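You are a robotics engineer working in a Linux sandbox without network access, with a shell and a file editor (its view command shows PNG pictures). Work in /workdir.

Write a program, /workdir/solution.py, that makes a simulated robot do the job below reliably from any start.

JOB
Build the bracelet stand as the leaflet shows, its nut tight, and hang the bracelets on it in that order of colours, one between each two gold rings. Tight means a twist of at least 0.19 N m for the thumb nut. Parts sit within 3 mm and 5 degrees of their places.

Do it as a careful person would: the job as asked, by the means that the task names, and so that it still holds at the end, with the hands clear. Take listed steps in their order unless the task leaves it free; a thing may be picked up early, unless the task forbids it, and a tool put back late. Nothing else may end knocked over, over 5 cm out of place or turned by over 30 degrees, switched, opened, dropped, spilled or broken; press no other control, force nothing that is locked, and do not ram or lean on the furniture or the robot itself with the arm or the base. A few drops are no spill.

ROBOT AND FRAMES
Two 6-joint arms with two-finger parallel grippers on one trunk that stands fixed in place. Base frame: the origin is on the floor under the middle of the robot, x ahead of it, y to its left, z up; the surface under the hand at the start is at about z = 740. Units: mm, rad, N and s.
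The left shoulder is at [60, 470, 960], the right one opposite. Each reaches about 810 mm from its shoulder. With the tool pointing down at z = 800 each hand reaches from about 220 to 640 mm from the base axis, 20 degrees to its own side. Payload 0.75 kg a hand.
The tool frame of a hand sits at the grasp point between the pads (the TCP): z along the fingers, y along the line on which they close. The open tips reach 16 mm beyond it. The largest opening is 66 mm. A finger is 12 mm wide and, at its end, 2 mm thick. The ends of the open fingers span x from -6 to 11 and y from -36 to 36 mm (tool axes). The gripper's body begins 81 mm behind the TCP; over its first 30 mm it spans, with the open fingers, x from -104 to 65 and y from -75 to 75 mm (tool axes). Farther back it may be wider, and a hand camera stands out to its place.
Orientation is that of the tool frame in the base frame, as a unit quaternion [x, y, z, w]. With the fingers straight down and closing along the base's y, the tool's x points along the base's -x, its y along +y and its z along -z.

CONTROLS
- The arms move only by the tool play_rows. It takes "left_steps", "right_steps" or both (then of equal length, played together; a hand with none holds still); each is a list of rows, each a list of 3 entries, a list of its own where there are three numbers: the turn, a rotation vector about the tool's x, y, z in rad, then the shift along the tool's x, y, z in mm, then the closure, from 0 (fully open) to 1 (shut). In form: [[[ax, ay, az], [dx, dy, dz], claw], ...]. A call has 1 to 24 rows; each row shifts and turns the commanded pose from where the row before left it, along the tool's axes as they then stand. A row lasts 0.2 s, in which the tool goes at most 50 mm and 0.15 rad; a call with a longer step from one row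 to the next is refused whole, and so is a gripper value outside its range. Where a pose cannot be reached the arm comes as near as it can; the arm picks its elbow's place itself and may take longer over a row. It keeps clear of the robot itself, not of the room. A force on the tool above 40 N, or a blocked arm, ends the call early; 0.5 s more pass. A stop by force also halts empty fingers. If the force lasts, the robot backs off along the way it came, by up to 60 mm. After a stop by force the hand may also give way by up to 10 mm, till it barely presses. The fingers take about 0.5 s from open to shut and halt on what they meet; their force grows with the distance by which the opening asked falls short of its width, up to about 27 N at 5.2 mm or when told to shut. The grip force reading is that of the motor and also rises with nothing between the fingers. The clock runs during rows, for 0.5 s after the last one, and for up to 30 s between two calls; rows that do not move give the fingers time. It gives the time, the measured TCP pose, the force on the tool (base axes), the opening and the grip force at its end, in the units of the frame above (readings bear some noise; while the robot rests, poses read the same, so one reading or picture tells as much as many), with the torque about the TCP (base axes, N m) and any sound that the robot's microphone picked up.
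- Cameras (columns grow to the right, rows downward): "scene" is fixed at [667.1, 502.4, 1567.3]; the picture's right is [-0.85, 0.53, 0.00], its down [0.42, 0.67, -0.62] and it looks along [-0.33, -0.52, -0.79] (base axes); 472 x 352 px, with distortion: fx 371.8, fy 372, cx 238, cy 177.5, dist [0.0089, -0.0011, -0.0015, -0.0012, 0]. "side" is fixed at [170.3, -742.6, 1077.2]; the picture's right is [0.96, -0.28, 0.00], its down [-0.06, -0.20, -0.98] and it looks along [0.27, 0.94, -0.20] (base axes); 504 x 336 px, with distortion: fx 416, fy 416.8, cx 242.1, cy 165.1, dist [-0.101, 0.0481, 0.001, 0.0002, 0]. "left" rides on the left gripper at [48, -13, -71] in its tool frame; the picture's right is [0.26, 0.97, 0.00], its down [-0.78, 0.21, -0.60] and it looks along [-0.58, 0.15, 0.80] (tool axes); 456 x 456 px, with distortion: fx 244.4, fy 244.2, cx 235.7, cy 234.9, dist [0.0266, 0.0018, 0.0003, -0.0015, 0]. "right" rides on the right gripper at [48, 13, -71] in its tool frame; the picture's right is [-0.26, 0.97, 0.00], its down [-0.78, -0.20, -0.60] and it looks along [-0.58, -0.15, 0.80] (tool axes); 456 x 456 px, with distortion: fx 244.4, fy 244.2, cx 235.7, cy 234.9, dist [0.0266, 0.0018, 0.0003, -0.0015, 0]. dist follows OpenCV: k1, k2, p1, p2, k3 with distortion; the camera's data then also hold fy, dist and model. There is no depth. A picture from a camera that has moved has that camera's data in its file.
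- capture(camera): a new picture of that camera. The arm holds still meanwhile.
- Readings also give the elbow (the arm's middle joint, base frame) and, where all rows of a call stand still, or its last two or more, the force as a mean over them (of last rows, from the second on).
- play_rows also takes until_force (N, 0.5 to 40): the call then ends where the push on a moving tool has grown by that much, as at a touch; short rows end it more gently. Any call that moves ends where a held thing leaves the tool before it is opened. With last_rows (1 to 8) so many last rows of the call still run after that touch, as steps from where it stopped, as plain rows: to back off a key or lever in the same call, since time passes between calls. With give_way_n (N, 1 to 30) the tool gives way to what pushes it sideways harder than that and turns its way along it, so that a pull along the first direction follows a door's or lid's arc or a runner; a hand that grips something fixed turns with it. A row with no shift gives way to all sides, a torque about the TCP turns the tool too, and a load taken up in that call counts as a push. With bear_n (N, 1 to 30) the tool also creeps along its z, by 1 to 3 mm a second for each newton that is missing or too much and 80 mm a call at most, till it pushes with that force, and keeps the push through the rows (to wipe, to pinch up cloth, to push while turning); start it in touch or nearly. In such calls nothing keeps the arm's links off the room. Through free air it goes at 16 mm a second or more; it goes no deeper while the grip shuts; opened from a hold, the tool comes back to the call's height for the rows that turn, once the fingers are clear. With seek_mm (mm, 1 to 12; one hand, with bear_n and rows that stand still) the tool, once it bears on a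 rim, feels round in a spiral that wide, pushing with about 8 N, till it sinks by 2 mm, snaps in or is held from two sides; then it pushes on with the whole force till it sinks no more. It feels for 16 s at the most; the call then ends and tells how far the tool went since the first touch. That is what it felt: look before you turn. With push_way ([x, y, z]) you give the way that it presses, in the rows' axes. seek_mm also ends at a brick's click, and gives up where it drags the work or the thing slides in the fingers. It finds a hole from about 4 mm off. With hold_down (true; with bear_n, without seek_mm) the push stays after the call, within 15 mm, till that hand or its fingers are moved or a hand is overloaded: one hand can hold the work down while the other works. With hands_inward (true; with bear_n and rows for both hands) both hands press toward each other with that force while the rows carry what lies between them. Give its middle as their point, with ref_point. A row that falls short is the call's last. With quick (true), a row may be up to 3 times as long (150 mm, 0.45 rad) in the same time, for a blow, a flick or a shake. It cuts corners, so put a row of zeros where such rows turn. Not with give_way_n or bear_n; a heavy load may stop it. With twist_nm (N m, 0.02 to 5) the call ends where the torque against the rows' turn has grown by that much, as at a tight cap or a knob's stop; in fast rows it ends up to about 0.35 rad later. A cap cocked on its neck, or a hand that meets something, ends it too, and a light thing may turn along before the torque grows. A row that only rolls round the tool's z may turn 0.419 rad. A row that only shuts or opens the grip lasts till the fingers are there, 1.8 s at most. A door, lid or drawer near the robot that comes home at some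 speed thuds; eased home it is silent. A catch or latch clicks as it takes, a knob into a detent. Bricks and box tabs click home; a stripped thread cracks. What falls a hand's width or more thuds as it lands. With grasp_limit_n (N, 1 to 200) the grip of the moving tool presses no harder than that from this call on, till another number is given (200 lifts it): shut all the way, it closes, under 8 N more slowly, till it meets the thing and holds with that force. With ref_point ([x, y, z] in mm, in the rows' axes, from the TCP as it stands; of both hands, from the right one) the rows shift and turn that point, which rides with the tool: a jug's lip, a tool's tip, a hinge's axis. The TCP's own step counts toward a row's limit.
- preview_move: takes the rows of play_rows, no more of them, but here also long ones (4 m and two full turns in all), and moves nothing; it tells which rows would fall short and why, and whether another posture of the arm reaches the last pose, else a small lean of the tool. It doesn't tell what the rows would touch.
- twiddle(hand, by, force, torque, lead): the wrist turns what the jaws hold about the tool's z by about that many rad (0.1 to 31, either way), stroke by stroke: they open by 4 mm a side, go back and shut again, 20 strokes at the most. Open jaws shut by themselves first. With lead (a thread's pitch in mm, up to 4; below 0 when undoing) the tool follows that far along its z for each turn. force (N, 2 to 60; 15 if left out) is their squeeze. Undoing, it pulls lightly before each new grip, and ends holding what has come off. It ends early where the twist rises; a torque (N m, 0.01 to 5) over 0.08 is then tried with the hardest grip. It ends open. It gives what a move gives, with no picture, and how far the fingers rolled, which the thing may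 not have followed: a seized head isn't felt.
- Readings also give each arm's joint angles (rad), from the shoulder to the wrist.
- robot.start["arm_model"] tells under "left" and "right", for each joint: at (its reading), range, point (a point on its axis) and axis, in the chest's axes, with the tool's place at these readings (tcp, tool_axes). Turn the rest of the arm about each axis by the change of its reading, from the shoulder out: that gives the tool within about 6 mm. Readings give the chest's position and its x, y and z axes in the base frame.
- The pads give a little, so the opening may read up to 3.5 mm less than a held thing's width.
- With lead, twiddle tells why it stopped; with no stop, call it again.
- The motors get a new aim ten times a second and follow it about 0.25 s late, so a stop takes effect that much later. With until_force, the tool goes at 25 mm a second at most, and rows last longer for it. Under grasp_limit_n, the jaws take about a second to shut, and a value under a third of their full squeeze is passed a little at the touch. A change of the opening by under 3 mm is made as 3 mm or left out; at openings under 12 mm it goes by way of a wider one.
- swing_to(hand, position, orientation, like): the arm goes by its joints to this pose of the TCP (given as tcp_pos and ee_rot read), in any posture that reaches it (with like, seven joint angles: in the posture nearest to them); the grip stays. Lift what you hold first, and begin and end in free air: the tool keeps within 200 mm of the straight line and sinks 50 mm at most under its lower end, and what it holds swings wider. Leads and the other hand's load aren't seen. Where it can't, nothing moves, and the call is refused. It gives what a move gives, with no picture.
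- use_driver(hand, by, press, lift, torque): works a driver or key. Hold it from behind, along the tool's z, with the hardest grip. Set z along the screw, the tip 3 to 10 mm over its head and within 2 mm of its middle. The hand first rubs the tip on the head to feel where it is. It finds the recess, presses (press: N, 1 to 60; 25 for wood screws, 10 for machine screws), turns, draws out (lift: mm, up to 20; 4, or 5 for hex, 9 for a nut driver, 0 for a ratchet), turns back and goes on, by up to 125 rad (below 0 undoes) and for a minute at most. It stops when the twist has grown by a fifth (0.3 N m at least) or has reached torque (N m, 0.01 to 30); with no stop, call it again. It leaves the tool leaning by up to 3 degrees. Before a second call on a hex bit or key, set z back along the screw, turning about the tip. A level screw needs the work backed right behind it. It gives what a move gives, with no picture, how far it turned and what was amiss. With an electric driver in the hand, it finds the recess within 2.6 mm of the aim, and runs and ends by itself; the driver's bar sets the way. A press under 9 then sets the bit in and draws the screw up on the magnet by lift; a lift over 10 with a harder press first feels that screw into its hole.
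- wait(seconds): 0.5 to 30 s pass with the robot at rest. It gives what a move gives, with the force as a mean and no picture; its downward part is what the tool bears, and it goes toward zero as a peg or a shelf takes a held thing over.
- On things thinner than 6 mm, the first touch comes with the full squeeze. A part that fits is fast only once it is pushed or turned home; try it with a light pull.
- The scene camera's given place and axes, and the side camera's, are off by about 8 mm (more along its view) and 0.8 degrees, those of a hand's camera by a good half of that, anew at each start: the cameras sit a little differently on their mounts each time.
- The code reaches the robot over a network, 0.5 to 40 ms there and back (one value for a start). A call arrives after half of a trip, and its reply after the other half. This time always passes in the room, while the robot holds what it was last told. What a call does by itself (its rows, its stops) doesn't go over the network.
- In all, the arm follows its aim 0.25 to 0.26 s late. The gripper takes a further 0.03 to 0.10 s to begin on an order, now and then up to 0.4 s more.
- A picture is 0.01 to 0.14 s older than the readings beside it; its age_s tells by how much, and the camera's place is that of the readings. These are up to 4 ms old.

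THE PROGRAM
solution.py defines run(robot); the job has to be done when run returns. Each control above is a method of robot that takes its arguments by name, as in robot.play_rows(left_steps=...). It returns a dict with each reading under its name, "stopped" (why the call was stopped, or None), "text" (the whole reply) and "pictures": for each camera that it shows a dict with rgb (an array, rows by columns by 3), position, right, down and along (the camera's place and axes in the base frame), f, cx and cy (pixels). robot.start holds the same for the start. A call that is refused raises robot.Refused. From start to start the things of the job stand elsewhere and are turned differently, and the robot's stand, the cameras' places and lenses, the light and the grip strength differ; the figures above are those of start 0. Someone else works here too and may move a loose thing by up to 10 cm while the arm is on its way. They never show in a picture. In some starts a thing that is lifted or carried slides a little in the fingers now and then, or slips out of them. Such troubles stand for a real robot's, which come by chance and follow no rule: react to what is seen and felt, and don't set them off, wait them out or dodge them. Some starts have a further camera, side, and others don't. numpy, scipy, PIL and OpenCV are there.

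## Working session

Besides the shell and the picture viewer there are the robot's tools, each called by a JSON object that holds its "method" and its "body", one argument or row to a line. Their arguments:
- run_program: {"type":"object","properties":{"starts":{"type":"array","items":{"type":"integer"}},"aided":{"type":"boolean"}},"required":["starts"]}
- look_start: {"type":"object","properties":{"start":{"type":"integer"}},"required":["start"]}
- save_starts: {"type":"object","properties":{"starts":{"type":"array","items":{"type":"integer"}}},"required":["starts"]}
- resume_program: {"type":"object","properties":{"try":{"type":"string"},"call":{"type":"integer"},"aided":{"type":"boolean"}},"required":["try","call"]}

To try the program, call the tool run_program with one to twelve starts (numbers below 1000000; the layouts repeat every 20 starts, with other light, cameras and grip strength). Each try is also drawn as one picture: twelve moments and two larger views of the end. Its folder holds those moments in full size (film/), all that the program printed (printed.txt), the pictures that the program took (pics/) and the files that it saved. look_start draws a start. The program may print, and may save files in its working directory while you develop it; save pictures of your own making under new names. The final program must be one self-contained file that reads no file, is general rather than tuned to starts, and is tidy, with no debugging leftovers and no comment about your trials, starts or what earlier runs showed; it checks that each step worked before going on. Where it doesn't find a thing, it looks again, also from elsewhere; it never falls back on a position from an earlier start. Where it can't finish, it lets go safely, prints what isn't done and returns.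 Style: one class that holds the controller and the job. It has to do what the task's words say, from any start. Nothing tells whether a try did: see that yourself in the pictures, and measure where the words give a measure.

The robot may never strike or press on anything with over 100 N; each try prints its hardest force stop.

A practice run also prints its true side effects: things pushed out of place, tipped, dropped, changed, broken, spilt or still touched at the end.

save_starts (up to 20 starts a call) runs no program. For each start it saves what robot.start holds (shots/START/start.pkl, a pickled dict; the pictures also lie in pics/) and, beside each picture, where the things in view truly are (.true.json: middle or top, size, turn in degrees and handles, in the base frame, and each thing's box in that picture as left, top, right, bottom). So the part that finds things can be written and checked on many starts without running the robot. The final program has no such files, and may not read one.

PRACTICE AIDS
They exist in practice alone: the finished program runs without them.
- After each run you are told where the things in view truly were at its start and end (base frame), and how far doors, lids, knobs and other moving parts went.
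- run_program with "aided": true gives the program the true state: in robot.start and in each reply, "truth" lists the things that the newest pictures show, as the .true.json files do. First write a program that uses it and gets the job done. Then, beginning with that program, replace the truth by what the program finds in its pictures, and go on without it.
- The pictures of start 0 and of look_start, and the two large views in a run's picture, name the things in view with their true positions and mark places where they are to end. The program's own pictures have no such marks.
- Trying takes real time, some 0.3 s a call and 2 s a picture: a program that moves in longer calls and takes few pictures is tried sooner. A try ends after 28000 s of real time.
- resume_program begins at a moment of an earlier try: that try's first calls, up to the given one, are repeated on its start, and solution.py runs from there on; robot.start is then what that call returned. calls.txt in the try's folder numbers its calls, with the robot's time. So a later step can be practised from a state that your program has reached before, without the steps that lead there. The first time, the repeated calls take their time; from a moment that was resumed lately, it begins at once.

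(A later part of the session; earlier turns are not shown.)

```bash
cd /workdir && sed -n 560,1100p solution.py
```

```text
    return (points[..., 2] > 15) & np.all((pixels > border) & (pixels < size - 1 - border), -1)


def pick(image, pixels):
    """The values of an image at a grid of pixels."""
    pixels = pixels.astype(np.float32)
    return cv2.remap(image, pixels[..., 0], pixels[..., 1], cv2.INTER_LINEAR,
                     borderMode=cv2.BORDER_REPLICATE)


def hue(colour):
    return cv2.cvtColor(np.float32([[colour]]), cv2.COLOR_RGB2HSV)[0, 0, 0]


def hue_gap(a, b):
    return abs((a - b + 180) % 360 - 180)


def goldness(picture):
    """How golden each pixel is, from 0 to 1."""
    red, green, blue = np.moveaxis(np.log(cv2.GaussianBlur(picture['rgb'], (0, 0), 0.8) + 8.), 2, 0)
    glare = np.clip((green - 5.4) / 0.15, 0, 1)
    return (np.clip((2.5 + 3 * glare) * (green - blue) - 0.6 + 0.3 * glare, 0, 1)
            * (red > green - 0.05) * (red - green < 0.9 * (green - blue)))


def likeness(picture, name):
    """How well each pixel's colour suits a part, from 0 to 1."""
    if name not in HUES:
        return goldness(picture) * (name in GOLDEN)
    smooth = cv2.GaussianBlur(picture['rgb'].astype(np.float32) + 8, (0, 0), 0.8)
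    hues, saturation, _ = cv2.split(cv2.cvtColor(smooth, cv2.COLOR_RGB2HSV))
    off = hue_gap(hues, HUES[name]) / (11 if HUES[name] < 60 else 18)
    return np.clip(2 - off, 0, 1) * np.clip(5 * saturation - 1.5, 0, 1)


def contour(picture, thing, eye, spacing):
    """Points along a shape's edges and outlines as seen from the eye, about spacing pixels apart.

    Also gives their tangents and the number of the line that each lies on."""
    lines = [thing.edges]
    for a, b, radius in thing.rods:
        axis = unit(b - a)
        out = eye - a - axis * ((eye - a) @ axis)
        ratio = min(radius / norm(out), 1)
        for side in (1, -1):
            way = ratio * unit(out) + side * np.sqrt(1 - ratio ** 2) * np.cross(axis, unit(out))
            lines.append([(a + radius * way, b + radius * way)])
    lines = np.concatenate(lines)
    rays = unit(lines - eye)
    counts = (norm(rays[:, 0] - rays[:, 1], axis=1) * picture['f'] / spacing + 0.5).astype(int)
    line = np.repeat(np.arange(len(lines)), counts)
    share = (np.arange(len(line)) - np.repeat(np.cumsum(counts) - counts, counts) + 1)
    along = (lines[:, 1] - lines[:, 0])[line]
    points, tangents = lines[line, 0] + along * (share / (counts[line] + 1))[:, None], unit(along)
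    if len(thing.beads):
        sight = unit(eye - thing.beads)[:, None]
        across = unit(np.cross(sight, (0.3, 0.1, 0.9)))
        ring = circle(1, 2, 0, 10)
        out = ring[:, :1] * across + ring[:, 1:2] * np.cross(sight, across)
        points = (thing.beads[:, None] + BEAD_RADIUS * out).reshape(-1, 3)
        tangents = np.cross(sight, out).reshape(-1, 3)
        line = np.repeat(np.arange(len(thing.beads)), len(ring))
    return points, tangents, line


def image_motion(picture, at, points, tangents):
    """Pixels and normals of contour points of a thing whose pose in the camera is at, and how
    the pixels move with that pose."""
    seen = apply(at, points)
    pixels = project(picture, seen)
    along = unit(project(picture, apply(at, points + 0.1 * tangents)) - pixels)
    slopes = np.concatenate([np.broadcast_to(np.eye(2), (len(seen), 2, 2)),
                             -seen[:, :2, None] / seen[:, 2:, None]], axis=2)
    slopes = slopes * picture['f'] / seen[:, 2:, None] @ at[:3, :3]
    jacobian = np.concatenate([slopes, np.cross(points[:, None], slopes)], axis=2)
    return pixels, along @ QUARTER_TURN, jacobian


def edge_strength(picture, level):
    """Edge strength above its surroundings, for eight normals, at 1 / 2 ** level of full size and
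    with a border of zeros."""
    if 'strength' not in picture:
        image = cv2.GaussianBlur(np.log(picture['rgb'].astype(np.float32) + 15), (0, 0), 0.7)
        dx, dy = (cv2.Sobel(image, -1, *order, scale=1 / 8) for order in ((1, 0), (0, 1)))
        xx, xy, yy = (cv2.transform(a, np.ones((1, 3))) for a in (dx * dx, dx * dy, dy * dy))
        size = np.sqrt(xx + yy) + 1e-6
        size = picture.get('unknown', 1) / (size + 0.03 + cv2.GaussianBlur(size, (0, 0), 4)) / size
        maps = [np.maximum((xx - yy) * np.cos(a) + 2 * xy * np.sin(a), 0) * size
                for a in np.arange(8, dtype=np.float32) * np.float32(np.pi / 4)]
        pyramid = [cv2.GaussianBlur(np.dstack(maps), (0, 0), 0.7)]
        for _ in range(3):
            pyramid.append(cv2.pyrDown(pyramid[-1]))
        border = ((1, 1), (1, 1), (0, 0))
        picture['strength'] = [np.pad(a - cv2.blur(a, (11, 11)), border) * 1.6 ** k
                               for k, a in enumerate(pyramid)]
    return picture['strength'][level]


def strength_at(picture, level, pixels, normals):
    """The strength of edges with these normals at these pixels."""
    strength = edge_strength(picture, level)
    bins = np.rint(np.arctan2(normals[..., 1], normals[..., 0]) * 8 / np.pi).astype(int) % 8
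    u, v = (np.clip(pixels[..., k] / 2 ** level + 1.5, 0, strength.shape[1 - k] - 1).astype(int)
            for k in (0, 1))
    return strength[v, u, bins]


def rough_fit(picture, at, covariance, points, tangents, random):
    """Searches the poses that the covariance allows for those whose contour lies on edges."""
    pixels, normals, jacobian = image_motion(picture, at, points, tangents)
    moves = (jacobian @ np.linalg.cholesky(covariance)).reshape(-1, 6)
    _, sizes, modes = np.linalg.svd(moves / np.sqrt(len(points)), full_matrices=False)
    blur, tried = max(norm(sizes), 1.), random.normal(size=(2000, 6)) * 1.3 * (sizes > 0.4)
    while True:
        blur *= 0.6
        level = int(np.clip(np.log2(blur / 1.2), 0, 3))
        shifted = pixels + (tried @ modes @ moves.T).reshape(len(tried), -1, 2)
        score = strength_at(picture, level, shifted, normals).mean(1) - 0.001 * (tried ** 2).sum(1)
        best = tried[np.argsort(-score)[:40]]
        if blur < 0.5:
            return at @ motion(np.linalg.cholesky(covariance) @ (best[:5].mean(0) @ modes))
        jitter = np.minimum(0.45 * blur / (sizes + 1e-9), 0.7) * (sizes > 0.4)
        varied = np.repeat(best, 20, axis=0) + random.normal(size=(800, 6)) * jitter
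        tried = np.vstack([best, varied])


def find_edges(picture, pixels, normals, reach):
    """Looks along each normal for the likeliest edge within reach: its pixel and its weight."""
    if 'linear' not in picture:
        picture['linear'] = (picture['rgb'].astype(np.float32) / 255) ** 2.2
    steps = np.arange(-reach - 2, reach + 2.1, 0.25)
    line = pixels[:, None] + normals[:, None] * steps[:, None]
    along = (normals @ QUARTER_TURN)[:, None]
    profile = sum(pick(picture['linear'], line + k * along) for k in (-1, 0, 1)) / 3
    slope = 4 * norm(gaussian_filter1d(profile, 2, axis=1, order=1), axis=2)
    before, here, after = slope[:, :-2], slope[:, 1:-1], slope[:, 2:]
    steps = steps[1:-1]
    score = ((here >= before) & (here > after) & (abs(steps) <= reach)) * np.sqrt(here) \
        * np.exp(-0.5 * (steps / (0.6 * reach)) ** 2)
    index = np.arange(len(pixels)), score.argmax(1)
    a, b, c = before[index], here[index], after[index]
    found = steps[index[1]] + 0.125 * np.clip((a - c) / (a - 2 * b + c - 1e-12), -1, 1)
    contrast = b / (norm(profile.mean(1), axis=1) + 0.02) * (score[index] > 0)
    return pixels + normals * found[:, None], np.clip((contrast - 0.05) / 0.15, 0, 1)


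def distinctness(pixels, normals, points, line):
    """How much each contour point counts. Lines that fall together in the picture count as one."""
    i, j = KDTree(pixels).query_pairs(4, output_type='ndarray').T
    close = (abs(((pixels[i] - pixels[j]) * normals[i]).sum(1)) < 2) \
        & (abs((normals[i] * normals[j]).sum(1)) > 0.9)
    own = (line[i] == line[j]) | (norm(points[i] - points[j], axis=1) < 2.5)
    same, total = (1 + np.bincount(np.r_[i[some], j[some]], minlength=len(pixels))
                   for some in (close & own, close))
    return same / total


def fine_fit(picture, at, prior, covariance, points, tangents, line):
    """Fits a pose to the edges near its contour.

    Gives the pose, the information and the gradient about the prior, and how many points fitted."""
    stiffness = np.linalg.inv(covariance)
    crowd = np.bincount(line)[line]
    for reach, tolerance in ((3, 1.5), (2.5, 0.9), (2, 0.6), (2, 0.6)):
        pixels, normals, jacobian = image_motion(picture, at, points, tangents)
        found, weights = find_edges(picture, pixels, normals, reach)
        counts = distinctness(pixels, normals, points, line)
        for _ in range(3):
            pixels, normals, jacobian = image_motion(picture, at, points, tangents)
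            rows = np.einsum('nc,nck->nk', normals, jacobian)
            bias = 0.2 ** 2 + (0.12 * norm(rows[:, :3], axis=1)) ** 2
            errors = ((found - pixels) * normals).sum(1)
            agrees = counts * weights / (1 + errors ** 2 / (tolerance ** 2 + bias)) ** 1.5
            weighted = rows.T * agrees * counts / (0.3 ** 2 + bias * (1 + crowd / 2))
            information, offset = weighted @ rows, between(prior, at)
            gradient = weighted @ errors + information @ offset
            at = at @ motion(np.linalg.solve(information + stiffness,
                                             weighted @ errors - stiffness @ offset))
    return SimpleNamespace(pose=at, information=information, gradient=gradient,
                           lasting=lasting_doubt(at, points), strain=offset @ stiffness @ offset,
                           share=agrees.sum() / counts.sum(), count=agrees.sum(),
                           points=counts.sum())


def lasting_doubt(at, points):
    """The covariance of what a fit gets wrong however many points it has: above all the distance
    of a thing, which it takes from its size, and the tilt of a small one."""
    centre, size = points.mean(0), norm(points.std(0))
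    sight, lever = centre - inverse(at)[:3, 3], adjoint(pose(centre))
    along, tilt = np.outer(unit(sight), unit(sight)), min(3.2 / size, 0.3) ** 2
    doubt = spread(0.12, 0.1)
    doubt[:3, :3] += along * (0.025 * norm(sight)) ** 2
    doubt[3:, 3:] += (np.eye(3) - 0.93 * along) * tilt ** 2
    return lever @ doubt @ lever.T


def aspects(picture, thing, ways, count=48):
    """Some points and tangents of the contour that a shape shows toward each of the ways."""
    solids, found = gather([(thing, np.eye(4), -0.35)]), []
    for eye in thing.middle + 260 * ways:
        points, tangents, _ = contour(picture, thing, eye, 2)
        seen = np.flatnonzero(~hidden(eye, points, solids))
        seen = seen[np.linspace(0, len(seen) - 1, count).astype(int)]
        found.append((points[seen] - thing.middle, tangents[seen]))
    return np.float32(found)


def pose_rater(name, pictures, random):
    """A function that rates many poses of a part, each its axes and its middle on the board, by
    the edges and colours in several pictures. Level 0 is the sharpest."""
    thing, ways = SHAPES[name], unit(random.normal(size=(200, 3)))
    contours = aspects(pictures[0], thing, ways)
    body = np.float32(random.permutation(thing.points)[:24] - thing.middle)
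    colours = [[cv2.GaussianBlur(likeness(picture, name) * picture['unknown'], (0, 0), blur)
                for blur in (0.7, 1.4, 2.8)] for picture in pictures]

    def rate_one(picture, colour, axes, middles, level):
        axes = np.float32(axes.transpose(0, 2, 1) @ picture['eye'][:3, :3])
        middles = np.float32(apply(inverse(picture['eye']), middles))[:, None]
        shown = contours[(-(axes * middles).sum(2) @ ways.T).argmax(1)]
        points, tangents = shown[:, 0] @ axes + middles, shown[:, 1] @ axes
        along = tangents[..., :2] * points[..., 2:] - points[..., :2] * tangents[..., 2:]
        edges = strength_at(picture, level, project(picture, points), along @ QUARTER_TURN)
        filled = pick(colour[level], project(picture, body @ axes + middles))
        return np.sqrt(np.maximum(edges.mean(1) + 0.2 * filled.mean(1), 0) + 0.02)

    return lambda *poses: np.mean([rate_one(*view, *poses) for view in zip(pictures, colours)], 0)


def hunt(name, pictures, place, scatter, random):
    """Searches every way in which a part may lie round a place on the board.

    Gives the poses that suit the pictures, the best first."""
    thing, rate, count = SHAPES[name], pose_rater(name, pictures, random), 10000
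    hull = thing.points[ConvexHull(thing.points).vertices] - thing.middle
    faces, flips = Rotation.create_group('O'), Rotation.create_group('D2')
    starts = []

    def highest(middles):
        return np.where(board_edge(middles[:, 0], middles[:, 1]) > 5, TABLE, RACK_TOP)

    for _ in range(scatter // 3):
        tilts = random.normal(size=(count, 3)) * random.uniform(0, 0.7, (count, 1)) ** 2
        axes = (Rotation.from_rotvec(UP * random.uniform(0, 2 * np.pi, (count, 1)))
                * Rotation.from_rotvec(tilts) * faces[random.integers(24, size=count)]).as_matrix()
        places = place + random.normal(size=(count, 2)) * scatter
        ground = random.uniform(TABLE, highest(places))
        middles = np.c_[places, ground - (axes[:, 2] @ hull.T).min(1)]
        best = np.argsort(-rate(axes, middles, 2))[:150]
        starts.append((axes[best], middles[best]))
    axes, middles = map(np.concatenate, zip(*starts))
    levers = np.sqrt(hull.var(0).sum() - hull.var(0))
    for size in np.geomspace(6, 0.5, 16):
        level, count = int(np.clip(np.log2(size / 0.65), 0, 2)), len(axes)
        ratings = rate(axes, middles, level)
        for step in range(24):
            twists, shifts = random.normal(size=(2, count, 3)) * random.uniform(0, size, (count, 1))
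            turns = Rotation.from_rotvec(twists / levers)
            if step % 3 == 0:
                turns = flips[random.integers(4, size=count)]
                shifts = random.normal(size=(count, 1)) * (levers == levers.min()) * thing.size / 8
            tried = axes @ turns.as_matrix(), middles + (axes * shifts[:, None]).sum(2)
            new, bottom = rate(*tried, level), tried[1][:, 2] + (tried[0][:, 2] @ hull.T).min(1)
            better = (new > ratings) & (TABLE - 4 < bottom) & (bottom < highest(tried[1]) + 8)
            for old, changed in zip((axes, middles, ratings), (*tried, new)):
                old[better] = changed[better]
        best = np.argsort(-ratings)[:max(count * 3 // 4, 60)]
        axes, middles = axes[best], middles[best]
    distinct = np.sort(np.unique(np.round(middles / 12), axis=0, return_index=True)[1])
    return [pose(middles[k], axes[k]) @ pose(-thing.middle) for k in distinct]


# ---------------------------------------------------------------- the controller and the job

TIGHT = 0.19  # N m
TOLERANCE = 3, 5  # mm, degrees

# How far each joint rests from its aim (mrad): a steady part and its growth with the weight's
# torque, then the play that friction leaves to either side, and its growth. They are refined on the
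# way.
JOINT_LAG = np.array([(0, 0, 2.2, 0), (-9, 2.2, 2.9, 1.4), (-1, 0, 3, 1.0),
                      (0, 0, 2.2, 0), (1, 0, 2.7, 0), (0, 0, 2, 0)]) / 1000
JOINT_LEVERS = np.array([600, 600, 450, 100, 200, 80])
EASY_WRIST = np.array([0, 0.6, 0])
DETOUR = 20  # what it takes from the merit of a hold if the part has to be taken anew

# Covariances of the joints' errors: fixed, for each N m of weight, changing, and after a push.
ZERO = np.diag(np.array([1.5, 1.5, 1.5, 3, 2.5, 2.5]) * DEG) ** 2
SAG = np.diag(np.array([0.01, 0.2, 0.3, 1, 1, 1]) * DEG) ** 2
SWAY = np.diag([1.2e-3, 1.2e-3, 1.5e-3, 2.5e-3, 2.5e-3, 2.5e-3]) ** 2
STRAIN = np.diag([2e-3, 2e-3, 3e-3, 8e-3, 8e-3, 6e-3]) ** 2

# Covariances of how parts sit or shift.
FOOT_PLAY = spread((1.5, 1.5, 0.01), (0.01, 0.01, 1))
POST_PLAY = spread((0.4, 0.4, 0.3), (1, 1, 2))
RACKED = spread((1.5, 1, 1), (3, 8, 2))
IN_FINGERS = spread((1, 0.2, 1), (0.5, 1.5, 0.5))
FLAT = np.diag([1, 1, 0.01, 0.01, 0.01, 1])

# The middle of the table's area that both arms reach, round which the board is looked for.
WITHIN_REACH = pose((480, 0, 740 - TABLE))

# Places on the board to look at: first those that cover it, then others in between.
SURVEY = ((-10, 200), (-10, -200), (120, 200), (120, -200), (-140, 190), (-140, -190), (130, 0),
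          (-100, -1))
SECOND_SURVEY = ((60, 300), (60, -300), (-80, 310), (-80, -310), (60, 90), (60, -90), (170, 110),
                 (170, -110), (170, 300), (170, -300), (-170, 60))


def lost(name, how='is not where it should be'):
    """The error for a thing that is not where it should be, and has to be looked for."""
    error = RuntimeError(f'the {name} {how}')
    error.missing = name
    return error


class StandBuilder:
    """Holds the controller and the job. Whatever does not go as planned raises a RuntimeError."""

    def __init__(self, robot):
        self.robot, self.reading = robot, robot.start
        self.random = np.random.default_rng(1)
        self.value, self.parent, self.slot, self.shapes = {}, {}, {}, {}
        self.covariance = np.zeros((0, 0))
        self.aim, self.opening, self.lag, self.lag_doubt = {}, {}, {}, {}
        self.touching = dict.fromkeys(HANDS, False)
        self.seats, self.lying, self.done, self.troubles = {}, set(), [], []
        self.site, self.picture = WITHIN_REACH, None
        pictures = robot.start['pictures']
        for hand in HANDS:
            self.aim[hand], self.opening[hand] = self.read_pose(hand), WIDEST
            self.lag[hand] = JOINT_LAG.copy()
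            self.lag_doubt[hand] = np.diag([3e-3, 5e-4, 1e-3, 3e-4] * 6) ** 2
            for error, covariance in ((' zero', ZERO), (' sag', SAG), (' sway', SWAY)):
                self.add(hand + error, np.zeros(6), covariance)
            mount = inverse(self.read_pose(hand)) @ camera_pose(pictures[hand])
            self.add(hand + ' camera', mount, spread((4, 4, 7), (0.2, 0.2, 0.35)), hand)
        self.add('scene camera', camera_pose(pictures['scene']), spread((8, 8, 14), 0.8))

    # ------------------------------------------------------------ where things are
    # One Kalman filter holds the errors of both arms' joints, the cameras' mounts and the pose of
    # every part, each in the axes of what carries it.

    def add(self, name, value, covariance, parent=None, thing=None):
        """Starts the estimate of a pose, or of six joint errors, afresh."""
        if name not in self.slot:
            self.slot[name] = slice(len(self.covariance), len(self.covariance) + 6)
            self.covariance = np.pad(self.covariance, (0, 6))
        slot = self.slot[name]
        self.covariance[slot], self.covariance[:, slot] = 0, 0
        self.covariance[slot, slot] = covariance
        self.value[name], self.parent[name] = value, parent
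        if thing:
            self.shapes[name] = thing

    def memory(self):
        """A copy of the estimate, to go back to."""
        parts = self.value, self.parent, self.slot, self.shapes, self.covariance
        return [part.copy() for part in parts]

    def recall(self, memory):
        parts = [part.copy() for part in memory]
        self.value, self.parent, self.slot, self.shapes, self.covariance = parts

    def read_pose(self, hand):
        return pose(self.reading[hand + '_tcp_pos'],
                    Rotation.from_quat(self.reading[hand + '_ee_rot']).as_matrix())

    def read_joints(self, hand):
        return np.delete(self.reading[hand + '_joint angles'], 2) * JOINT_SIGNS[hand]

    def width(self, hand):
        return self.reading[hand + '_gripper_width']

    def joint_error(self, hand, q):
        return (self.value[hand + ' zero'] + self.value[hand + ' sway']
                + self.value[hand + ' sag'] * weight_torques(hand, q))

    def joints(self, hand):
        """The true joint angles, as far as they are known."""
        q = self.read_joints(hand)
        return q + self.joint_error(hand, q)

    def where(self, name):
        """The pose of a hand, a camera or a part in the base frame."""
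        if name is None:
            return np.eye(4)
        if name in HANDS:
            return chain(name, self.joints(name))[0]
        return self.where(self.parent[name]) @ self.value[name]

    def sensitivity(self, name):
        """How the state moves a thing, as twists in the base frame."""
        if name in self.parent:
            twists = self.sensitivity(self.parent[name])
            twists[:, self.slot[name]] += adjoint(self.where(name))
            return twists
        twists = np.zeros((6, len(self.covariance)))
        if name in HANDS:
            q = self.joints(name)
            each = screws(name, q)
            twists[:, self.slot[name + ' zero']] = twists[:, self.slot[name + ' sway']] = each
            twists[:, self.slot[name + ' sag']] = each * weight_torques(name, q)
        return twists

    def relative(self, name, base):
        """The pose of a thing in the axes of base, and how the state moves it in its own axes."""
        at = self.where(name)
        return (inverse(self.where(base)) @ at,
                adjoint(inverse(at)) @ (self.sensitivity(name) - self.sensitivity(base)))

    def attach(self, name, parent):
        """From now on the thing moves with the parent."""
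        step = np.eye(len(self.covariance))
        self.value[name], step[self.slot[name]] = self.relative(name, parent)
        self.covariance, self.parent[name] = step @ self.covariance @ step.T, parent
        self.lying.discard(name)

    def loosen(self, name, covariance):
        self.covariance[self.slot[name], self.slot[name]] += covariance

    def fade(self, name, kept, rest, play):
        """Lets a thing stray round its rest, within its play."""
        slot, value = self.slot[name], self.value[name]
        if rest is None:
            self.value[name] = value * kept
        else:
            self.value[name] = rest @ motion(between(rest, value) * kept)
        self.covariance[slot] *= kept
        self.covariance[:, slot] *= kept
        self.loosen(name, play * (1 - kept ** 2))

    def update(self, rows, information, gradient):
        """The filter's update by a measured pose, given in information form."""
        shared = self.covariance @ rows.T
        gain = shared @ np.linalg.inv(np.eye(6) + information @ rows @ shared)
        self.covariance -= gain @ information @ shared.T
        self.covariance = (self.covariance + self.covariance.T) / 2
        change = gain @ gradient
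        for name, slot in self.slot.items():
            value, step = self.value[name], change[slot]
            self.value[name] = value + step if value.ndim == 1 else value @ motion(step)

    def held(self, hand):
        return [name for name in self.shapes if self.parent[name] == hand]

    def arm(self, hand, q=None, opening=None):
        """The shapes of an arm with their poses: two fingers, the palm, the forearm."""
        tool, axes, points = chain(hand, self.joints(hand) if q is None else q)
        half = (self.width(hand) if opening is None else opening) / 2
        forearm = pose(points[2], np.c_[np.cross(axes[2], axes[3]), axes[2], axes[3]])
        return [(FINGERS[sign], tool @ pose((0, sign * half, 0))) for sign in (1, -1)] + [
            (PALMS[hand], tool), (LINK, forearm)]

    # ------------------------------------------------------------ seeing

    def screen(self, name, camera, margin=0.3):
        """The solids that may hide a thing from a camera, grown a little where they are others."""
        placed = [(thing, self.where(other), -0.35 if other == name else margin)
                  for other, thing in self.shapes.items()]
        for hand in HANDS:
            count, grown = (2, 0.7) if hand == self.parent[camera] else (4, 2.)
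            placed += [(thing, at, grown) for thing, at in self.arm(hand)[:count]]
        return gather(placed)

    def visible_contour(self, picture, name, at):
        """The contour points of a thing that the picture shows, if its pose in the camera is at."""
        thing, solids = self.shapes[name], self.screen(name, picture['camera'])
        camera = self.where(picture['camera'])
        for spacing in (5, 2.5):
            points, tangents, line = contour(picture, thing, inverse(at)[:3, 3], spacing)
            keep = np.flatnonzero(in_view(picture, apply(at, points)))
            keep = keep[~hidden(camera[:3, 3], apply(camera @ at, points[keep]), solids)]
            if len(keep) > 50:
                break
        return points[keep], tangents[keep], line[keep]

    def fit(self, picture, name, slack, searches=1):
        """Fits a thing to a picture, allowing for it to have moved by the slack."""
        own = self.value[name]
        prior, rows = self.relative(name, picture['camera'])
        points, tangents, line = self.visible_contour(picture, name, prior)
        if len(points) < 15:
            return None
        covariance = rows @ self.covariance @ rows.T + slack + spread(0.5, 0.1)
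        fits = [fine_fit(picture, prior, prior, covariance, points, tangents, line)]
        for search in range(searches):
            if search and fits[0].share > 0.55:
                break
            some = self.random.permutation(len(points))[:250]
            start = rough_fit(picture, prior, covariance, points[some], tangents[some], self.random)
            self.value[name] = own @ inverse(prior) @ start
            seen = self.visible_contour(picture, name, start)
            self.value[name] = own
            if len(seen[0]) >= 15:
                fits.append(fine_fit(picture, start, prior, covariance, *seen))
        most = max(fit.points for fit in fits)
        return max(fits, key=lambda fit: (fit.count - 0.3 * fit.points) / most - 0.012 * fit.strain)

    def track(self, picture, name, slack=0, least=0.42):
        """Corrects the estimate by what a picture shows of a thing. Tells whether it is there,
        or None where the picture shows too little."""
        fit = self.fit(picture, name, slack, searches=3)
        if fit and fit.share > least:
            self.take_in(picture, name, fit, slack)
            return True
        return False if fit and fit.points * (0.52 - fit.share) > 10 else None

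    def take_in(self, picture, name, fit, slack=0):
        """Updates the estimate by a fit. If the fit surprises, the thing has moved by its slack.
        If that does not explain it either, it counts for less."""
        rows = self.relative(name, picture['camera'])[1]
        covariance = rows @ self.covariance @ rows.T
        noise = np.linalg.inv(fit.information + np.linalg.inv(spread(100, 100)))
        error, noise = noise @ fit.gradient, noise + fit.lasting

        def misfit(doubt):
            return error @ np.linalg.solve(doubt, error)

        def surprise(doubt):
            return misfit(doubt) + np.linalg.slogdet(doubt)[1]

        if surprise(noise + covariance) - surprise(noise + covariance + slack) > 12:
            self.loosen(name, slack)
            covariance = covariance + slack
        while misfit(noise + covariance) > 20:
            noise = noise * 2
        information = np.linalg.inv(noise)
        self.update(rows, information, information @ error)

    def find_fingers(self, picture):
        """Learns from the fingers' edges how the camera sits on its hand, unless that is known by
        now. It is least certain along the camera's view."""
        hand, fits = self.parent[picture['camera']], []
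        prior, rows = self.relative(hand, picture['camera'])
        covariance = rows @ self.covariance @ rows.T
        if covariance[:3, :3].max() < 0.5:
            return
        thing = SimpleNamespace(rods=[], beads=[], edges=np.concatenate(
            [FINGERS[sign].edges + (0, sign * self.width(hand) / 2, 0) for sign in (1, -1)]))
```

```bash
cd /workdir && sed -n 1100,1600p solution.py
```

```text
            [FINGERS[sign].edges + (0, sign * self.width(hand) / 2, 0) for sign in (1, -1)]))
        for depth in range(-24, 25, 6):
            guess = raised(prior, depth)
            points, tangents, line = contour(picture, thing, inverse(guess)[:3, 3], 6)
            keep = in_view(picture, apply(guess, points), 20)
            points, tangents, line = points[keep], tangents[keep], line[keep]
            start = rough_fit(picture, guess, covariance, points, tangents, self.random)
            fits.append(fine_fit(picture, start, prior, covariance, points, tangents, line))
        fit = max(fits, key=lambda fit: fit.share)
        if fit.share > 0.6:
            self.update(rows, fit.information / 2, fit.gradient / 2)

    def capture(self, camera):
        picture = self.robot.capture(camera=camera)['pictures'][camera]
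        return dict(picture, camera=camera + ' camera')

    def leeway(self, name, shift):
        """The covariance of a part's having moved by about shift, in the ways open to it."""
        if self.parent[name] in HANDS:
            lever = adjoint(inverse(self.value[name]) @ pose(PINCH))
            roll = ROLLS.get(name, np.zeros(6)) * 2.5 * DEG
            return (lever @ IN_FINGERS @ lever.T + np.diag(roll ** 2)) * shift ** 2
        return spread(shift, shift * 80 / SHAPES[name].size) * (FLAT if name in self.lying else 1)

    def look(self, hand, *names, slack=1.):
        """Takes a picture and tracks the board, what stands of the stand, and the parts named,
        which may have moved by about slack (mm). Tells for each whether it was found.

        If one is missing, it tries again in another order, and allows for more."""
        self.picture, before, tries = self.capture(hand), self.memory(), []
        for order, more in ((1, 0), (-1, 1), (1, 2), (-1, 6)):
            self.recall(before)
            for arm in HANDS:
                self.loosen(arm + ' sway', STRAIN * more)
            slacks = {'board': 0, 'foot': FOOT_PLAY * (1 + more), **dict.fromkeys(self.seats, 0),
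                      **{name: self.leeway(name, slack + more) for name in names}}
            found = {name: self.track(self.picture, name, slacks[name], 0.42 + more / 60)
                     for name in list(slacks)[::order]}
            tries.append((sum(map(bool, found.values())), found, self.memory()))
            if False not in found.values():
                break
        _, found, best = max(tries, key=itemgetter(0))
        self.recall(best)
        for name in ('board', 'foot'):
            if found[name] is False and self.track(self.capture('scene'), name) is False:
                raise lost(name)
        for name in set(names) & set(self.held(hand)):
            slid = norm((self.value[name] - before[0][name])[:3, 3]) > 3
            if found[name] is False or slid and name == 'bar':
                found[name] = self.refit(name) or found[name]
        return found

    # ------------------------------------------------------------ moving

    def play(self, hand, rows, **options):
        """Plays rows, keeps count of the arm's aim, and checks that all went well."""
        before = self.read_joints(hand)
        try:
            self.reading = self.robot.play_rows(**{hand + '_steps': rows}, **options)
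        except self.robot.Refused as refusal:
            raise RuntimeError(str(refusal)) from refusal
        kept = 0.95 * np.exp(-norm(self.read_joints(hand) - before) / 0.5)
        self.fade(hand + ' sway', kept, None, SWAY)
        self.loosen(hand + ' zero', SWAY * (1 - kept ** 2) * 0.02)
        for name, seat in self.seats.items():
            self.fade(name, 0.8, *seat)
        for rotation, shift, _ in rows:
            self.aim[hand] = self.aim[hand] @ motion(shift + rotation)
        stopped = self.reading['stopped']
        if stopped:
            self.aim[hand] = self.read_pose(hand)
        elif 'out of reach' in self.reading['text'] or 'leant on' in self.reading['text']:
            q, stopped = self.read_joints(hand), 'the arm could not follow'
            self.aim[hand] = chain(hand, q - self.lag_at(hand, q, 0))[0]
        self.check_grips()
        if stopped:
            raise RuntimeError(stopped)

    def check_grips(self):
        """Notices a part that has slipped out of the fingers."""
        for hand in HANDS:
            for name in self.held(hand):
                if self.width(hand) < 3:
                    self.attach(name, 'board')
                    raise lost(name, 'has slipped out of the fingers')

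    def shake_up(self, hand):
        """Allows for the joints' giving way under a push."""
        self.loosen(hand + ' sway', STRAIN)

    def lag_terms(self, hand, q, way):
        torque = weight_torques(hand, q)
        return np.c_[np.ones(6), torque, -way, -way * abs(torque)]

    def lag_at(self, hand, q, way):
        """How far the joints rest from their aims after turning one way (1) or the other (-1)."""
        return (self.lag_terms(hand, q, way * np.ones(6)) * self.lag[hand]).sum(1)

    def follow(self, hand, path, free=True, **options):
        """Leads an arm along a path of true joint angles, aiming past the joints' sag and play.

        After a move in free air, it learns from where the arm came to rest."""
        q = start = self.read_joints(hand)
        aimed, way = joint_angles(hand, self.aim[hand]), np.zeros(6)
        if aimed is not None:
            steady, back = self.lag_at(hand, q, 0), self.lag_at(hand, q, -1)
            way = np.clip((steady + aimed - q) / (back - steady), -1, 1)
        rows, closure, aim = [], 1 - self.opening[hand] / WIDEST, self.aim[hand]
        for true in path:
            last, q = q, true - self.joint_error(hand, true)
            way = np.clip(way + (q - last) / 0.0015, -1, 1)
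            goal = chain(hand, q - self.lag_at(hand, q, way))[0]
            step = between(aim, goal)
            for left in range(int(max(norm(step[:3]) / 48, norm(step[3:]) / 0.145)) + 1, 0, -1):
                step = between(aim, goal) / left
                rows.append([step[3:].round(4).tolist(), step[:3].round(1).tolist(), closure])
                aim = aim @ motion(rows[-1][1] + rows[-1][0])
        rows += [[[0, 0, 0], [0, 0, 0], closure]] * 2
        for first in range(0, len(rows), 24):
            self.play(hand, rows[first:first + 24], **options)
        error = self.read_joints(hand) - q
        if free and abs(error).max() < 0.06:
            self.learn_lag(hand, q, way, error, norm(q - start))
        if self.touching[hand] or not free:
            self.shake_up(hand)
        self.touching[hand] = not free

    def learn_lag(self, hand, q, way, error, distance):
        """Refines the lag of each joint that has turned far enough to take up its play.

        The tool's aim scatters a little, which turns the joints of a straight arm a lot."""
        doubt, slid = self.lag_doubt[hand], abs(way) == 1
        doubt[::4, ::4] += np.eye(6) * (0.003 ** 2 * min(distance, 1) + 0.0004 ** 2)
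        rows = block_diag(*self.lag_terms(hand, q, way))[slid]
        levers = np.linalg.solve(screws(hand, q), adjoint(chain(hand, q)[0]))[slid]
        noise = levers @ spread(0.6, 0.25) @ levers.T + np.eye(len(rows)) * 0.002 ** 2
        gain = doubt @ rows.T @ np.linalg.inv(rows @ doubt @ rows.T + noise)
        self.lag[hand] += (gain @ error[slid]).reshape(6, 4)
        doubt -= gain @ rows @ doubt

    @staticmethod
    def eased(steps):
        """Shares of a way that start and end gently, none more than 1 / steps from the last."""
        count = int(np.ceil(steps * 1.3)) + 1
        speed = np.minimum(np.sin(np.pi * (np.arange(count) + 0.5) / count), 0.6)
        return np.cumsum(speed) / speed.sum()

    def trace(self, hand, tools, **options):
        """Moves the tool through poses that lie close together, one to a row."""
        path = [self.joints(hand)]
        for start, goal in zip([self.where(hand)] + tools, tools):
            parts = int(abs(reaching(hand, goal) - path[-1]).max() / 0.3) + 1
            path += [reaching(hand, start @ motion(between(start, goal) * (k + 1) / parts))
                     for k in range(parts)]
        if abs(np.diff(path, axis=0)).max() > 1:
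            raise RuntimeError('a joint is at its limit')
        self.follow(hand, path[1:], **options)

    def move(self, hand, *goals, step=10., **options):
        """Moves the tool on straight lines through poses."""
        tools = []
        for start, goal in zip((self.where(hand),) + goals, goals):
            way = between(start, goal)
            tools += [start @ motion(way * share)
                      for share in self.eased(max(norm(way[:3]), 250 * norm(way[3:])) / step)]
        self.trace(hand, tools, **options)

    def set_opening(self, hand, opening):
        self.opening[hand] = min(opening, WIDEST)
        self.play(hand, [[[0, 0, 0], [0, 0, 0], 1 - self.opening[hand] / WIDEST]] * 3)

    def obstacles(self, hand, but=(), postures=(None,)):
        """The solids that an arm and its load have to keep clear of, with the other arm as it
        stands or in the given postures. The leaflets are behind the board and every loose part."""
        other = OTHER[hand]
        placed = [(thing, self.where(name), 0) for name, thing in self.shapes.items()
                  if self.parent[name] not in HANDS and name not in but]
        for q in postures:
            parts = self.arm(other, q)
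            placed += [(thing, at, 3) for thing, at in parts]
            placed += [(self.shapes[name], parts[2][1] @ self.value[name], 0)
                       for name in self.held(other) if name not in but]
        depths = [self.value[name][0, 3] for name in self.shapes if self.parent[name] == 'board']
        placed.append((LEAFLETS, self.site @ pose((max(depths + [170]) + 25, 0, 0)), 0))
        return gather(placed + [(SURROUNDINGS, self.site, 0), (TRUNK, np.eye(4), 0)])

    def gaps(self, hand, q, solids, opening=None):
        """How far each finger, the palm and the forearm keep from the solids, at the angles q."""
        return np.array([gap(apply(at, thing.points), solids)
                         for thing, at in self.arm(hand, q, opening)])

    def room(self, hand, q, solids):
        """How far an arm at the joint angles q and its load keep from the solids."""
        rooms = list(self.gaps(hand, q, solids))
        for name in self.held(hand):
            at = chain(hand, q)[0] @ self.value[name]
            rooms.append(gap(apply(at, self.shapes[name].points), solids))
        return min(rooms)

    def margins(self, hand, q, solids, wary):
        """The room of an arm. If wary, also how low and how well over the table its load keeps, in
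        case it slips."""
        margins = [self.room(hand, q, solids)]
        for name in self.held(hand) if wary else ():
            x, _, z = (inverse(self.site) @ chain(hand, q)[0] @ self.value[name])[:3, 3]
            margins += [x + 150, 350 - z]
        return np.array(margins)

    def route(self, nodes, margins, least):
        """The shortest way in joint space from the first posture to the second, by way of others,
        on which the function margins gives nothing below least. Near its ends it may be tighter."""
        at_ends = [margins(q) for q in nodes[:2]]
        lengths = norm((np.array(nodes)[:, None] - nodes) * JOINT_LEVERS, axis=2)
        costs, checked = lengths + 60, set()

        def clear(a, b):
            for share in self.random.permutation(np.linspace(0, 1, int(lengths[a, b] / 18) + 2)):
                needed = least
                for end, far in ((a, share), (b, 1 - share)):
                    if end < 2:
                        needed = np.minimum(needed, at_ends[end] - 2 + 0.1 * lengths[a, b] * far)
                if np.any(margins(nodes[a] + share * (nodes[b] - nodes[a])) < needed):
                    return False
            return True

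        while True:
            previous = dijkstra(costs, indices=1, return_predecessors=True)[1]
            if previous[0] < 0:
                return None
            legs = [(0, previous[0])]
            while legs[-1][1] != 1:
                legs.append((legs[-1][1], previous[legs[-1][1]]))
            blocked = next((leg for leg in legs if leg not in checked and not clear(*leg)), None)
            if blocked is None:
                return [nodes[a] + share * (nodes[b] - nodes[a]) for a, b in legs
                        for share in self.eased(lengths[a, b] / 38)]
            checked.update(legs[:legs.index(blocked)])
            costs[blocked] = costs[blocked[::-1]] = np.inf

    def travel(self, hand, goal):
        """Takes the tool to a pose through free air, round what is in the way."""
        solids, ends, side = self.obstacles(hand), (self.where(hand), goal), SIDE[hand]
        nodes = [self.joints(hand), reaching(hand, goal)]
        stops = [raised(behind(end, back), up) for end in ends
                 for back, up in ((50, 0), (0, 50), (70, 70), (160, 40), (60, 160), (160, 160))]
        stops += [pose((x, y * side, z), tool_axes(-20 * side, 35)) for x, y, z in
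                  ((330, 330, 1080), (350, 160, 1090), (480, 280, 1080), (300, 200, 950))]
        stops += [self.site @ pose((-50, 230 * side, z), tool_axes(-yaw * side, pitch))
                  for z, yaw, pitch in ((170, 20, 35), (270, 20, 70), (270, 60, 60))]
        for least, wary in ((16, True), (14, True), (14, False), (10, False), (6, False)):
            margins = partial(self.margins, hand, solids=solids, wary=wary)
            postures = (joint_angles(hand, stop) for stop in stops)
            nodes += [q for q in postures if q is not None and self.room(hand, q, solids) > least]
            free = [q for q in nodes[2:] if margins(q).min() > least]
            path = self.route(nodes[:2] + free, margins, least)
            if path:
                self.follow(hand, path)
                return
            stops = [end @ motion(self.random.normal(size=6) * (size, size, size, .2, .2, .2))
                     for end in ends for size in np.linspace(20, 120, 20)]
        raise RuntimeError('there is no free way')

    def park(self, hand):
        rest = pose((300, 340 * SIDE[hand], 1060), tool_axes(-20 * SIDE[hand], 25))
        if norm(between(self.where(hand), rest)) > 20:
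            self.travel(hand, rest)

    def viewpoint(self, hand, target, heading, dip, distance, but=(), others=()):
        """A free tool pose from which the hand's camera sees the target points, if there is one.

        The line of sight should run toward heading and down by dip, in degrees. The other hand may
        go on to the poses others, of which the first is the one to be watched."""
        other, mount = OTHER[hand], self.value[hand + ' camera']
        postures = [joint_angles(other, tool) for tool in others] + [self.joints(other)]
        solids = self.obstacles(hand, postures=postures)
        screen = [(thing, self.where(name), -1.) for name, thing in self.shapes.items()
                  if name not in but]
        screen += [(thing, at, 0) for thing, at in self.arm(other, postures[0])[2:]]
        picture, centre = self.robot.start['pictures'][hand], np.mean(target, axis=0)
        options = product((0, -12, 12, -25, 25, -45, 45), (0, 10, -10, 22), (1, 1.2, 1.45, 1.8),
                          (8, 16, 24, 46, 58), (0, -20, 20))
        for dh, dd, far, off, sideways in sorted(options, key=lambda o: (
                abs(o[0]) + abs(o[1]) + 50 * o[2] + abs(o[4]) / 2 + abs(o[3] - 16) / 8)):
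            sight = tool_axes(heading + dh, 90 - dip - dd)
            axes = sight @ turn(-sideways * DEG, 0, 0) @ turn(0, off * DEG, 0)
            eye = centre - sight[:, 2] * distance * far
            tool = pose(eye - axes @ mount[:3, 3], axes)
            q = joint_angles(hand, tool)
            if (q is None or q[4] < 0.25 or spare_angle(q) < 0.04
                    or stretch(hand, tool) > EASY_STRETCH
                    or not in_view(picture, apply(inverse(tool @ mount), target), 15).all()):
                continue
            fingers = [(thing, at, 4) for thing, at in self.arm(hand, q)[:2]]
            blocked = hidden(eye, target, gather(screen + fingers)).any()
            if not blocked and self.room(hand, q, solids) > 18:
                return tool
        return None

    def view(self, hand, *sight, **options):
        """Takes a hand to a viewpoint. Tells whether there is one."""
        if not self.held(hand) and self.opening[hand] < WIDEST:
            self.set_opening(hand, WIDEST)
        tool = self.viewpoint(hand, *sight, **options)
        if tool is not None:
            self.travel(hand, tool)
        return tool is not None

    # ------------------------------------------------------------ finding

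    def discover(self, pictures, name, parent, guesses, least):
        """Tries a thing at each guess, a pose with its covariance, and keeps the best of those that
        most pictures show with a share above least. If there is none, nothing changes."""
        before, options = self.memory(), []
        for guess, doubt in guesses:
            self.add(name, guess, doubt, parent, SHAPES[name])
            fits = [(picture, self.fit(picture, name, 0)) for picture in pictures]
            fits = [(picture, fit) for picture, fit in fits if fit]
            good = [(picture, fit) for picture, fit in fits if fit.share > least and fit.count > 16]
            if 2 * len(good) > len(pictures):
                rating = sum(fit.share * fit.count ** 0.3 for _, fit in fits)
                options.append((rating, guess, doubt, *good[0]))
        self.recall(before)
        if options:
            _, guess, doubt, picture, fit = max(options, key=itemgetter(0))
            self.add(name, guess, 4 * doubt, parent, SHAPES[name])
            self.take_in(picture, name, fit)
            for picture in pictures:
                self.track(picture, name)
        return bool(options)

    def find_base(self, name, near):
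        """Looks for the board or the foot round a pose, ever wider, with each camera in turn."""
        if name == 'board':
            spacing, doubt = 50, spread((35, 35, 1), (0.05, 0.05, 3))
        else:
            spacing, doubt = 33, spread((20, 20, 0.2), (0.1, 0.1, 10))
        sweeps = (100, [0]), (200, [0, -10, 10]), (100, [-20, 20, -30, 30, -50, 50])
        for camera, (reach, yaws) in product(('scene',) + HANDS, sweeps):
            steps = range(-reach, reach + 1, spacing)
            guesses = [(near @ pose((x, y, 0)) @ spun(yaw), doubt)
                       for x, y, yaw in product(steps, steps, yaws)]
            if self.discover([self.capture(camera)], name, self.parent.get(name), guesses, 0.55):
                return
            self.clear_off()
        raise RuntimeError(f'the {name} is nowhere to be seen')

    def shown(self, picture, points):
        """The pixels of those points on the board that nothing known hides in a picture."""
        camera, points = self.where(picture['camera']), apply(self.where('board'), points)
        seen = apply(inverse(camera), points)
        covered = hidden(camera[:3, 3], points, self.screen(None, picture['camera']))
        return project(picture, seen[in_view(picture, seen) & ~covered])

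    def gold_spots(self, picture):
        """The places on and round the board where a picture shows gold, or the white glare on a
        small shiny face, that is nothing known."""
        x, y = np.mgrid[-200:200:3., -420:420:3.]
        z = np.interp(board_edge(x, y), (0, 25), (13, 1))
        camera = self.where(picture['camera'])
        places = apply(self.where('board'), np.stack([x, y, z], -1))
        seen = apply(inverse(camera), places)
        pixels = project(picture, seen)
        white = pick(picture['rgb'].min(2), pixels)
        glare = cv2.morphologyEx(white, cv2.MORPH_TOPHAT, np.ones((15, 15))) > 90
        gold = (pick(np.float32(goldness(picture)), pixels) + glare / 2) * in_view(picture, seen)
        some = gold > 0.1
        solids = self.screen(None, picture['camera'], margin=3)
        gold[some] *= ~hidden(camera[:3, 3], places[some], solids)
        gold[abs(board_edge(x, y)) < 7] *= 0.5
        gold = cv2.GaussianBlur(gold, (0, 0), 3.5)
        peaks = np.argwhere((gold == cv2.dilate(gold, np.ones((9, 9)))) & (gold > 0.12))
        return [(x[i, j], y[i, j]) for i, j in sorted(peaks, key=lambda ij: -gold[tuple(ij)])[:4]]

    def last_place(self, name):
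        """Where over the board a part was last seen; its middle if the part never was."""
        return self.relative(name, 'board')[0][:2, 3] if name in self.value else np.zeros(2)

    def spot(self, picture, name, reach=np.inf, least=0.45):
        """Looks in a picture for the sleeve or the nut, within a reach of its last place. Tells
        whether it is there."""
        self.shapes.pop(name, None)
        half, yaws = (16, range(0, 90, 18)) if name == 'sleeve' else (11, [0])
        spots = [xy for xy in self.gold_spots(picture) if norm(xy - self.last_place(name)) < reach]
        guesses = [guess for x, y in spots for guess in resting_poses(x, y, half, yaws)]
        found = self.discover([picture], name, 'board', guesses, least)
        if found and self.value[name][2, 2] > np.cos(2 * DEG):
            self.lying.add(name)
        elif found:
            self.lying.discard(name)
        return found

    def scan(self, x, y):
        """Looks down on a place on the board with the nearer hand. Tells whether it can."""
        hand = 'left' if y >= 0 else 'right'
        target = apply(self.where('board'), corners(around(x, 55), around(y, 90), (30, 30))[::2])
        if abs(y) < 120:
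            self.park(OTHER[hand])
        if not self.view(hand, target, -15 * SIDE[hand], 70, 260, but=self.shapes):
            return False
        self.look(hand)
        return True

    def keepsake(self, picture, label):
        """A hand camera's picture for later use. Its camera stays behind over the board, under the
        label, and a mask leaves out the fingers and the edges of what is known."""
        camera, unknown = picture['camera'], np.ones(picture['rgb'].shape[:2], np.float32)
        for name in self.shapes:
            at = self.relative(name, camera)[0]
            points = self.visible_contour(picture, name, at)[0]
            for pixel in np.rint(project(picture, apply(at, points))).astype(int):
                cv2.circle(unknown, pixel, 4, 0, cv2.FILLED)
        for thing, at in self.arm(self.parent[camera])[:2]:
            points = apply(inverse(self.where(camera)) @ at, thing.points[thing.points[:, 2] > -40])
            cv2.fillConvexPoly(unknown, cv2.convexHull(np.int32(project(picture, points))), 0)
        self.add(label, np.eye(4), 0, camera)
        self.attach(label, 'board')
        kept = dict(picture, camera=label, eye=self.value[label], unknown=unknown)
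        kept.pop('strength', None)
        return kept

    def look_round(self, target, distance, sights):
        """Pictures of target points on the board along several lines of sight (heading and dip)."""
        hand, pictures = 'left' if target[:, 1].mean() > 0 else 'right', []
        self.park(OTHER[hand])
        for heading, dip in sights:
            if self.view(hand, apply(self.where('board'), target), -heading * SIDE[hand], dip,
                         distance, but=self.shapes):
                self.look(hand)
                pictures.append(self.keepsake(self.picture, f'view {len(pictures)}'))
        self.park(hand)
        return pictures

    def usual_places(self, name):
        """The poses on the board at which a part is kept or mounted, as far as they are free."""
        mate = self.relative(ONTO[name], 'board')[0]
        if name not in BAYS:
            kept = [pose(ON_BOARD[name])] if name in ON_BOARD else []
            return kept + [mate @ at @ spun(yaw)
                           for at, yaw in product(COURSES[name][2:], range(-30, 46, 15))]
        hung = [mate @ pose((0, y * np.sign(BAYS[name]), HANGING)) for y in range(31, 128, 8)]
        taken = [self.relative(other, 'board')[0] for other in BAYS if other in self.shapes]
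        return [at for at in SLOTS + hung if all(norm((at - other)[:3, 3]) > 14 for other in taken)]

    def colouring(self, picture, name, at):
        """How well a picture's colours suit a missing part at a pose on the board, from 0 to 1."""
        thing = SHAPES[name]
        pixels = self.shown(picture, apply(at, thing.beads if name in BAYS else thing.points * 0.9))
        return pick(likeness(picture, name), pixels[None]).mean() if len(pixels) else 0

    def plausible(self, pictures, name, at):
        """Whether a missing part at a pose on the board rests on something and has its colour."""
        points = apply(at, SHAPES[name].points)
        solids = gather([(thing, self.relative(other, 'board')[0], 0)
                         for other, thing in self.shapes.items()])
        afloat = min(gap(points, solids), points[:, 2].min() - TABLE)
        if afloat > 5.5 or afloat < -5.5 and name not in BAYS:
            return False
        colourings = (self.colouring(picture, name, at) for picture in pictures)
        return name in ('post', 'bar') or max(colourings) > 0.3

    def candidates(self, pictures, name, place, scatter):
        """The plausible poses of a missing part round a place on the board, the best first."""
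        poses = hunt(name, pictures, place, scatter, self.random) if pictures else []
        return [at for at in poses if self.plausible(pictures, name, at)]

    def glimpse(self, name, place):
        """The likeliest pose of a missing part round a place on the board, from afar, or None."""
        area = corners(around(place[0], 85), around(place[1], 100), (20, 20))
        pictures = self.look_round(area, 320, ((10, 75), (80, 55), (-5, 45)))
        poses = self.candidates(pictures, name, place, 65)
        doubt = spread(2, 160 / SHAPES[name].size)
        guesses = [(at, doubt) for at in poses + self.usual_places(name)]
        if not self.discover(pictures, name, 'board', guesses, 0.42):
            return poses[0] if poses else None
        self.shapes.pop(name)
        return self.value[name]

    def confirm(self, name, at):
        """Looks closely whether a part is near a pose on the board, and which way round."""
        thing = SHAPES[name]
        box = apply(at, corners(*zip(thing.points.min(0), thing.points.max(0))))
        pictures = self.look_round(box, 115 + 0.7 * thing.size, ((10, 65), (70, 45), (25, 25)))
        poses = [at] + self.candidates(pictures, name, box[:, :2].mean(0), 18)[:1]
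        guesses = [(some @ turned, spread(2, 160 / thing.size))
                   for some in poses for turned in lookalikes(thing)]
        return self.discover(pictures, name, 'board', guesses, 0.44 if name in GOLDEN else 0.48)

    def search(self, name):
        """Looks for a missing part, first round its last place, then all over the board."""
        self.shapes.pop(name, None)
        last = self.last_place(name)
        if name in self.lying and self.scan(*last) and self.spot(self.picture, name, reach=130):
            return
        self.lying.discard(name)
        for place in [last] + sorted(SURVEY, key=lambda xy: norm(xy - last)):
            at = self.glimpse(name, np.array(place))
            if at is not None and self.confirm(name, at):
                return
        raise RuntimeError(f'the {name} is nowhere to be seen')

    def refit(self, name):
```

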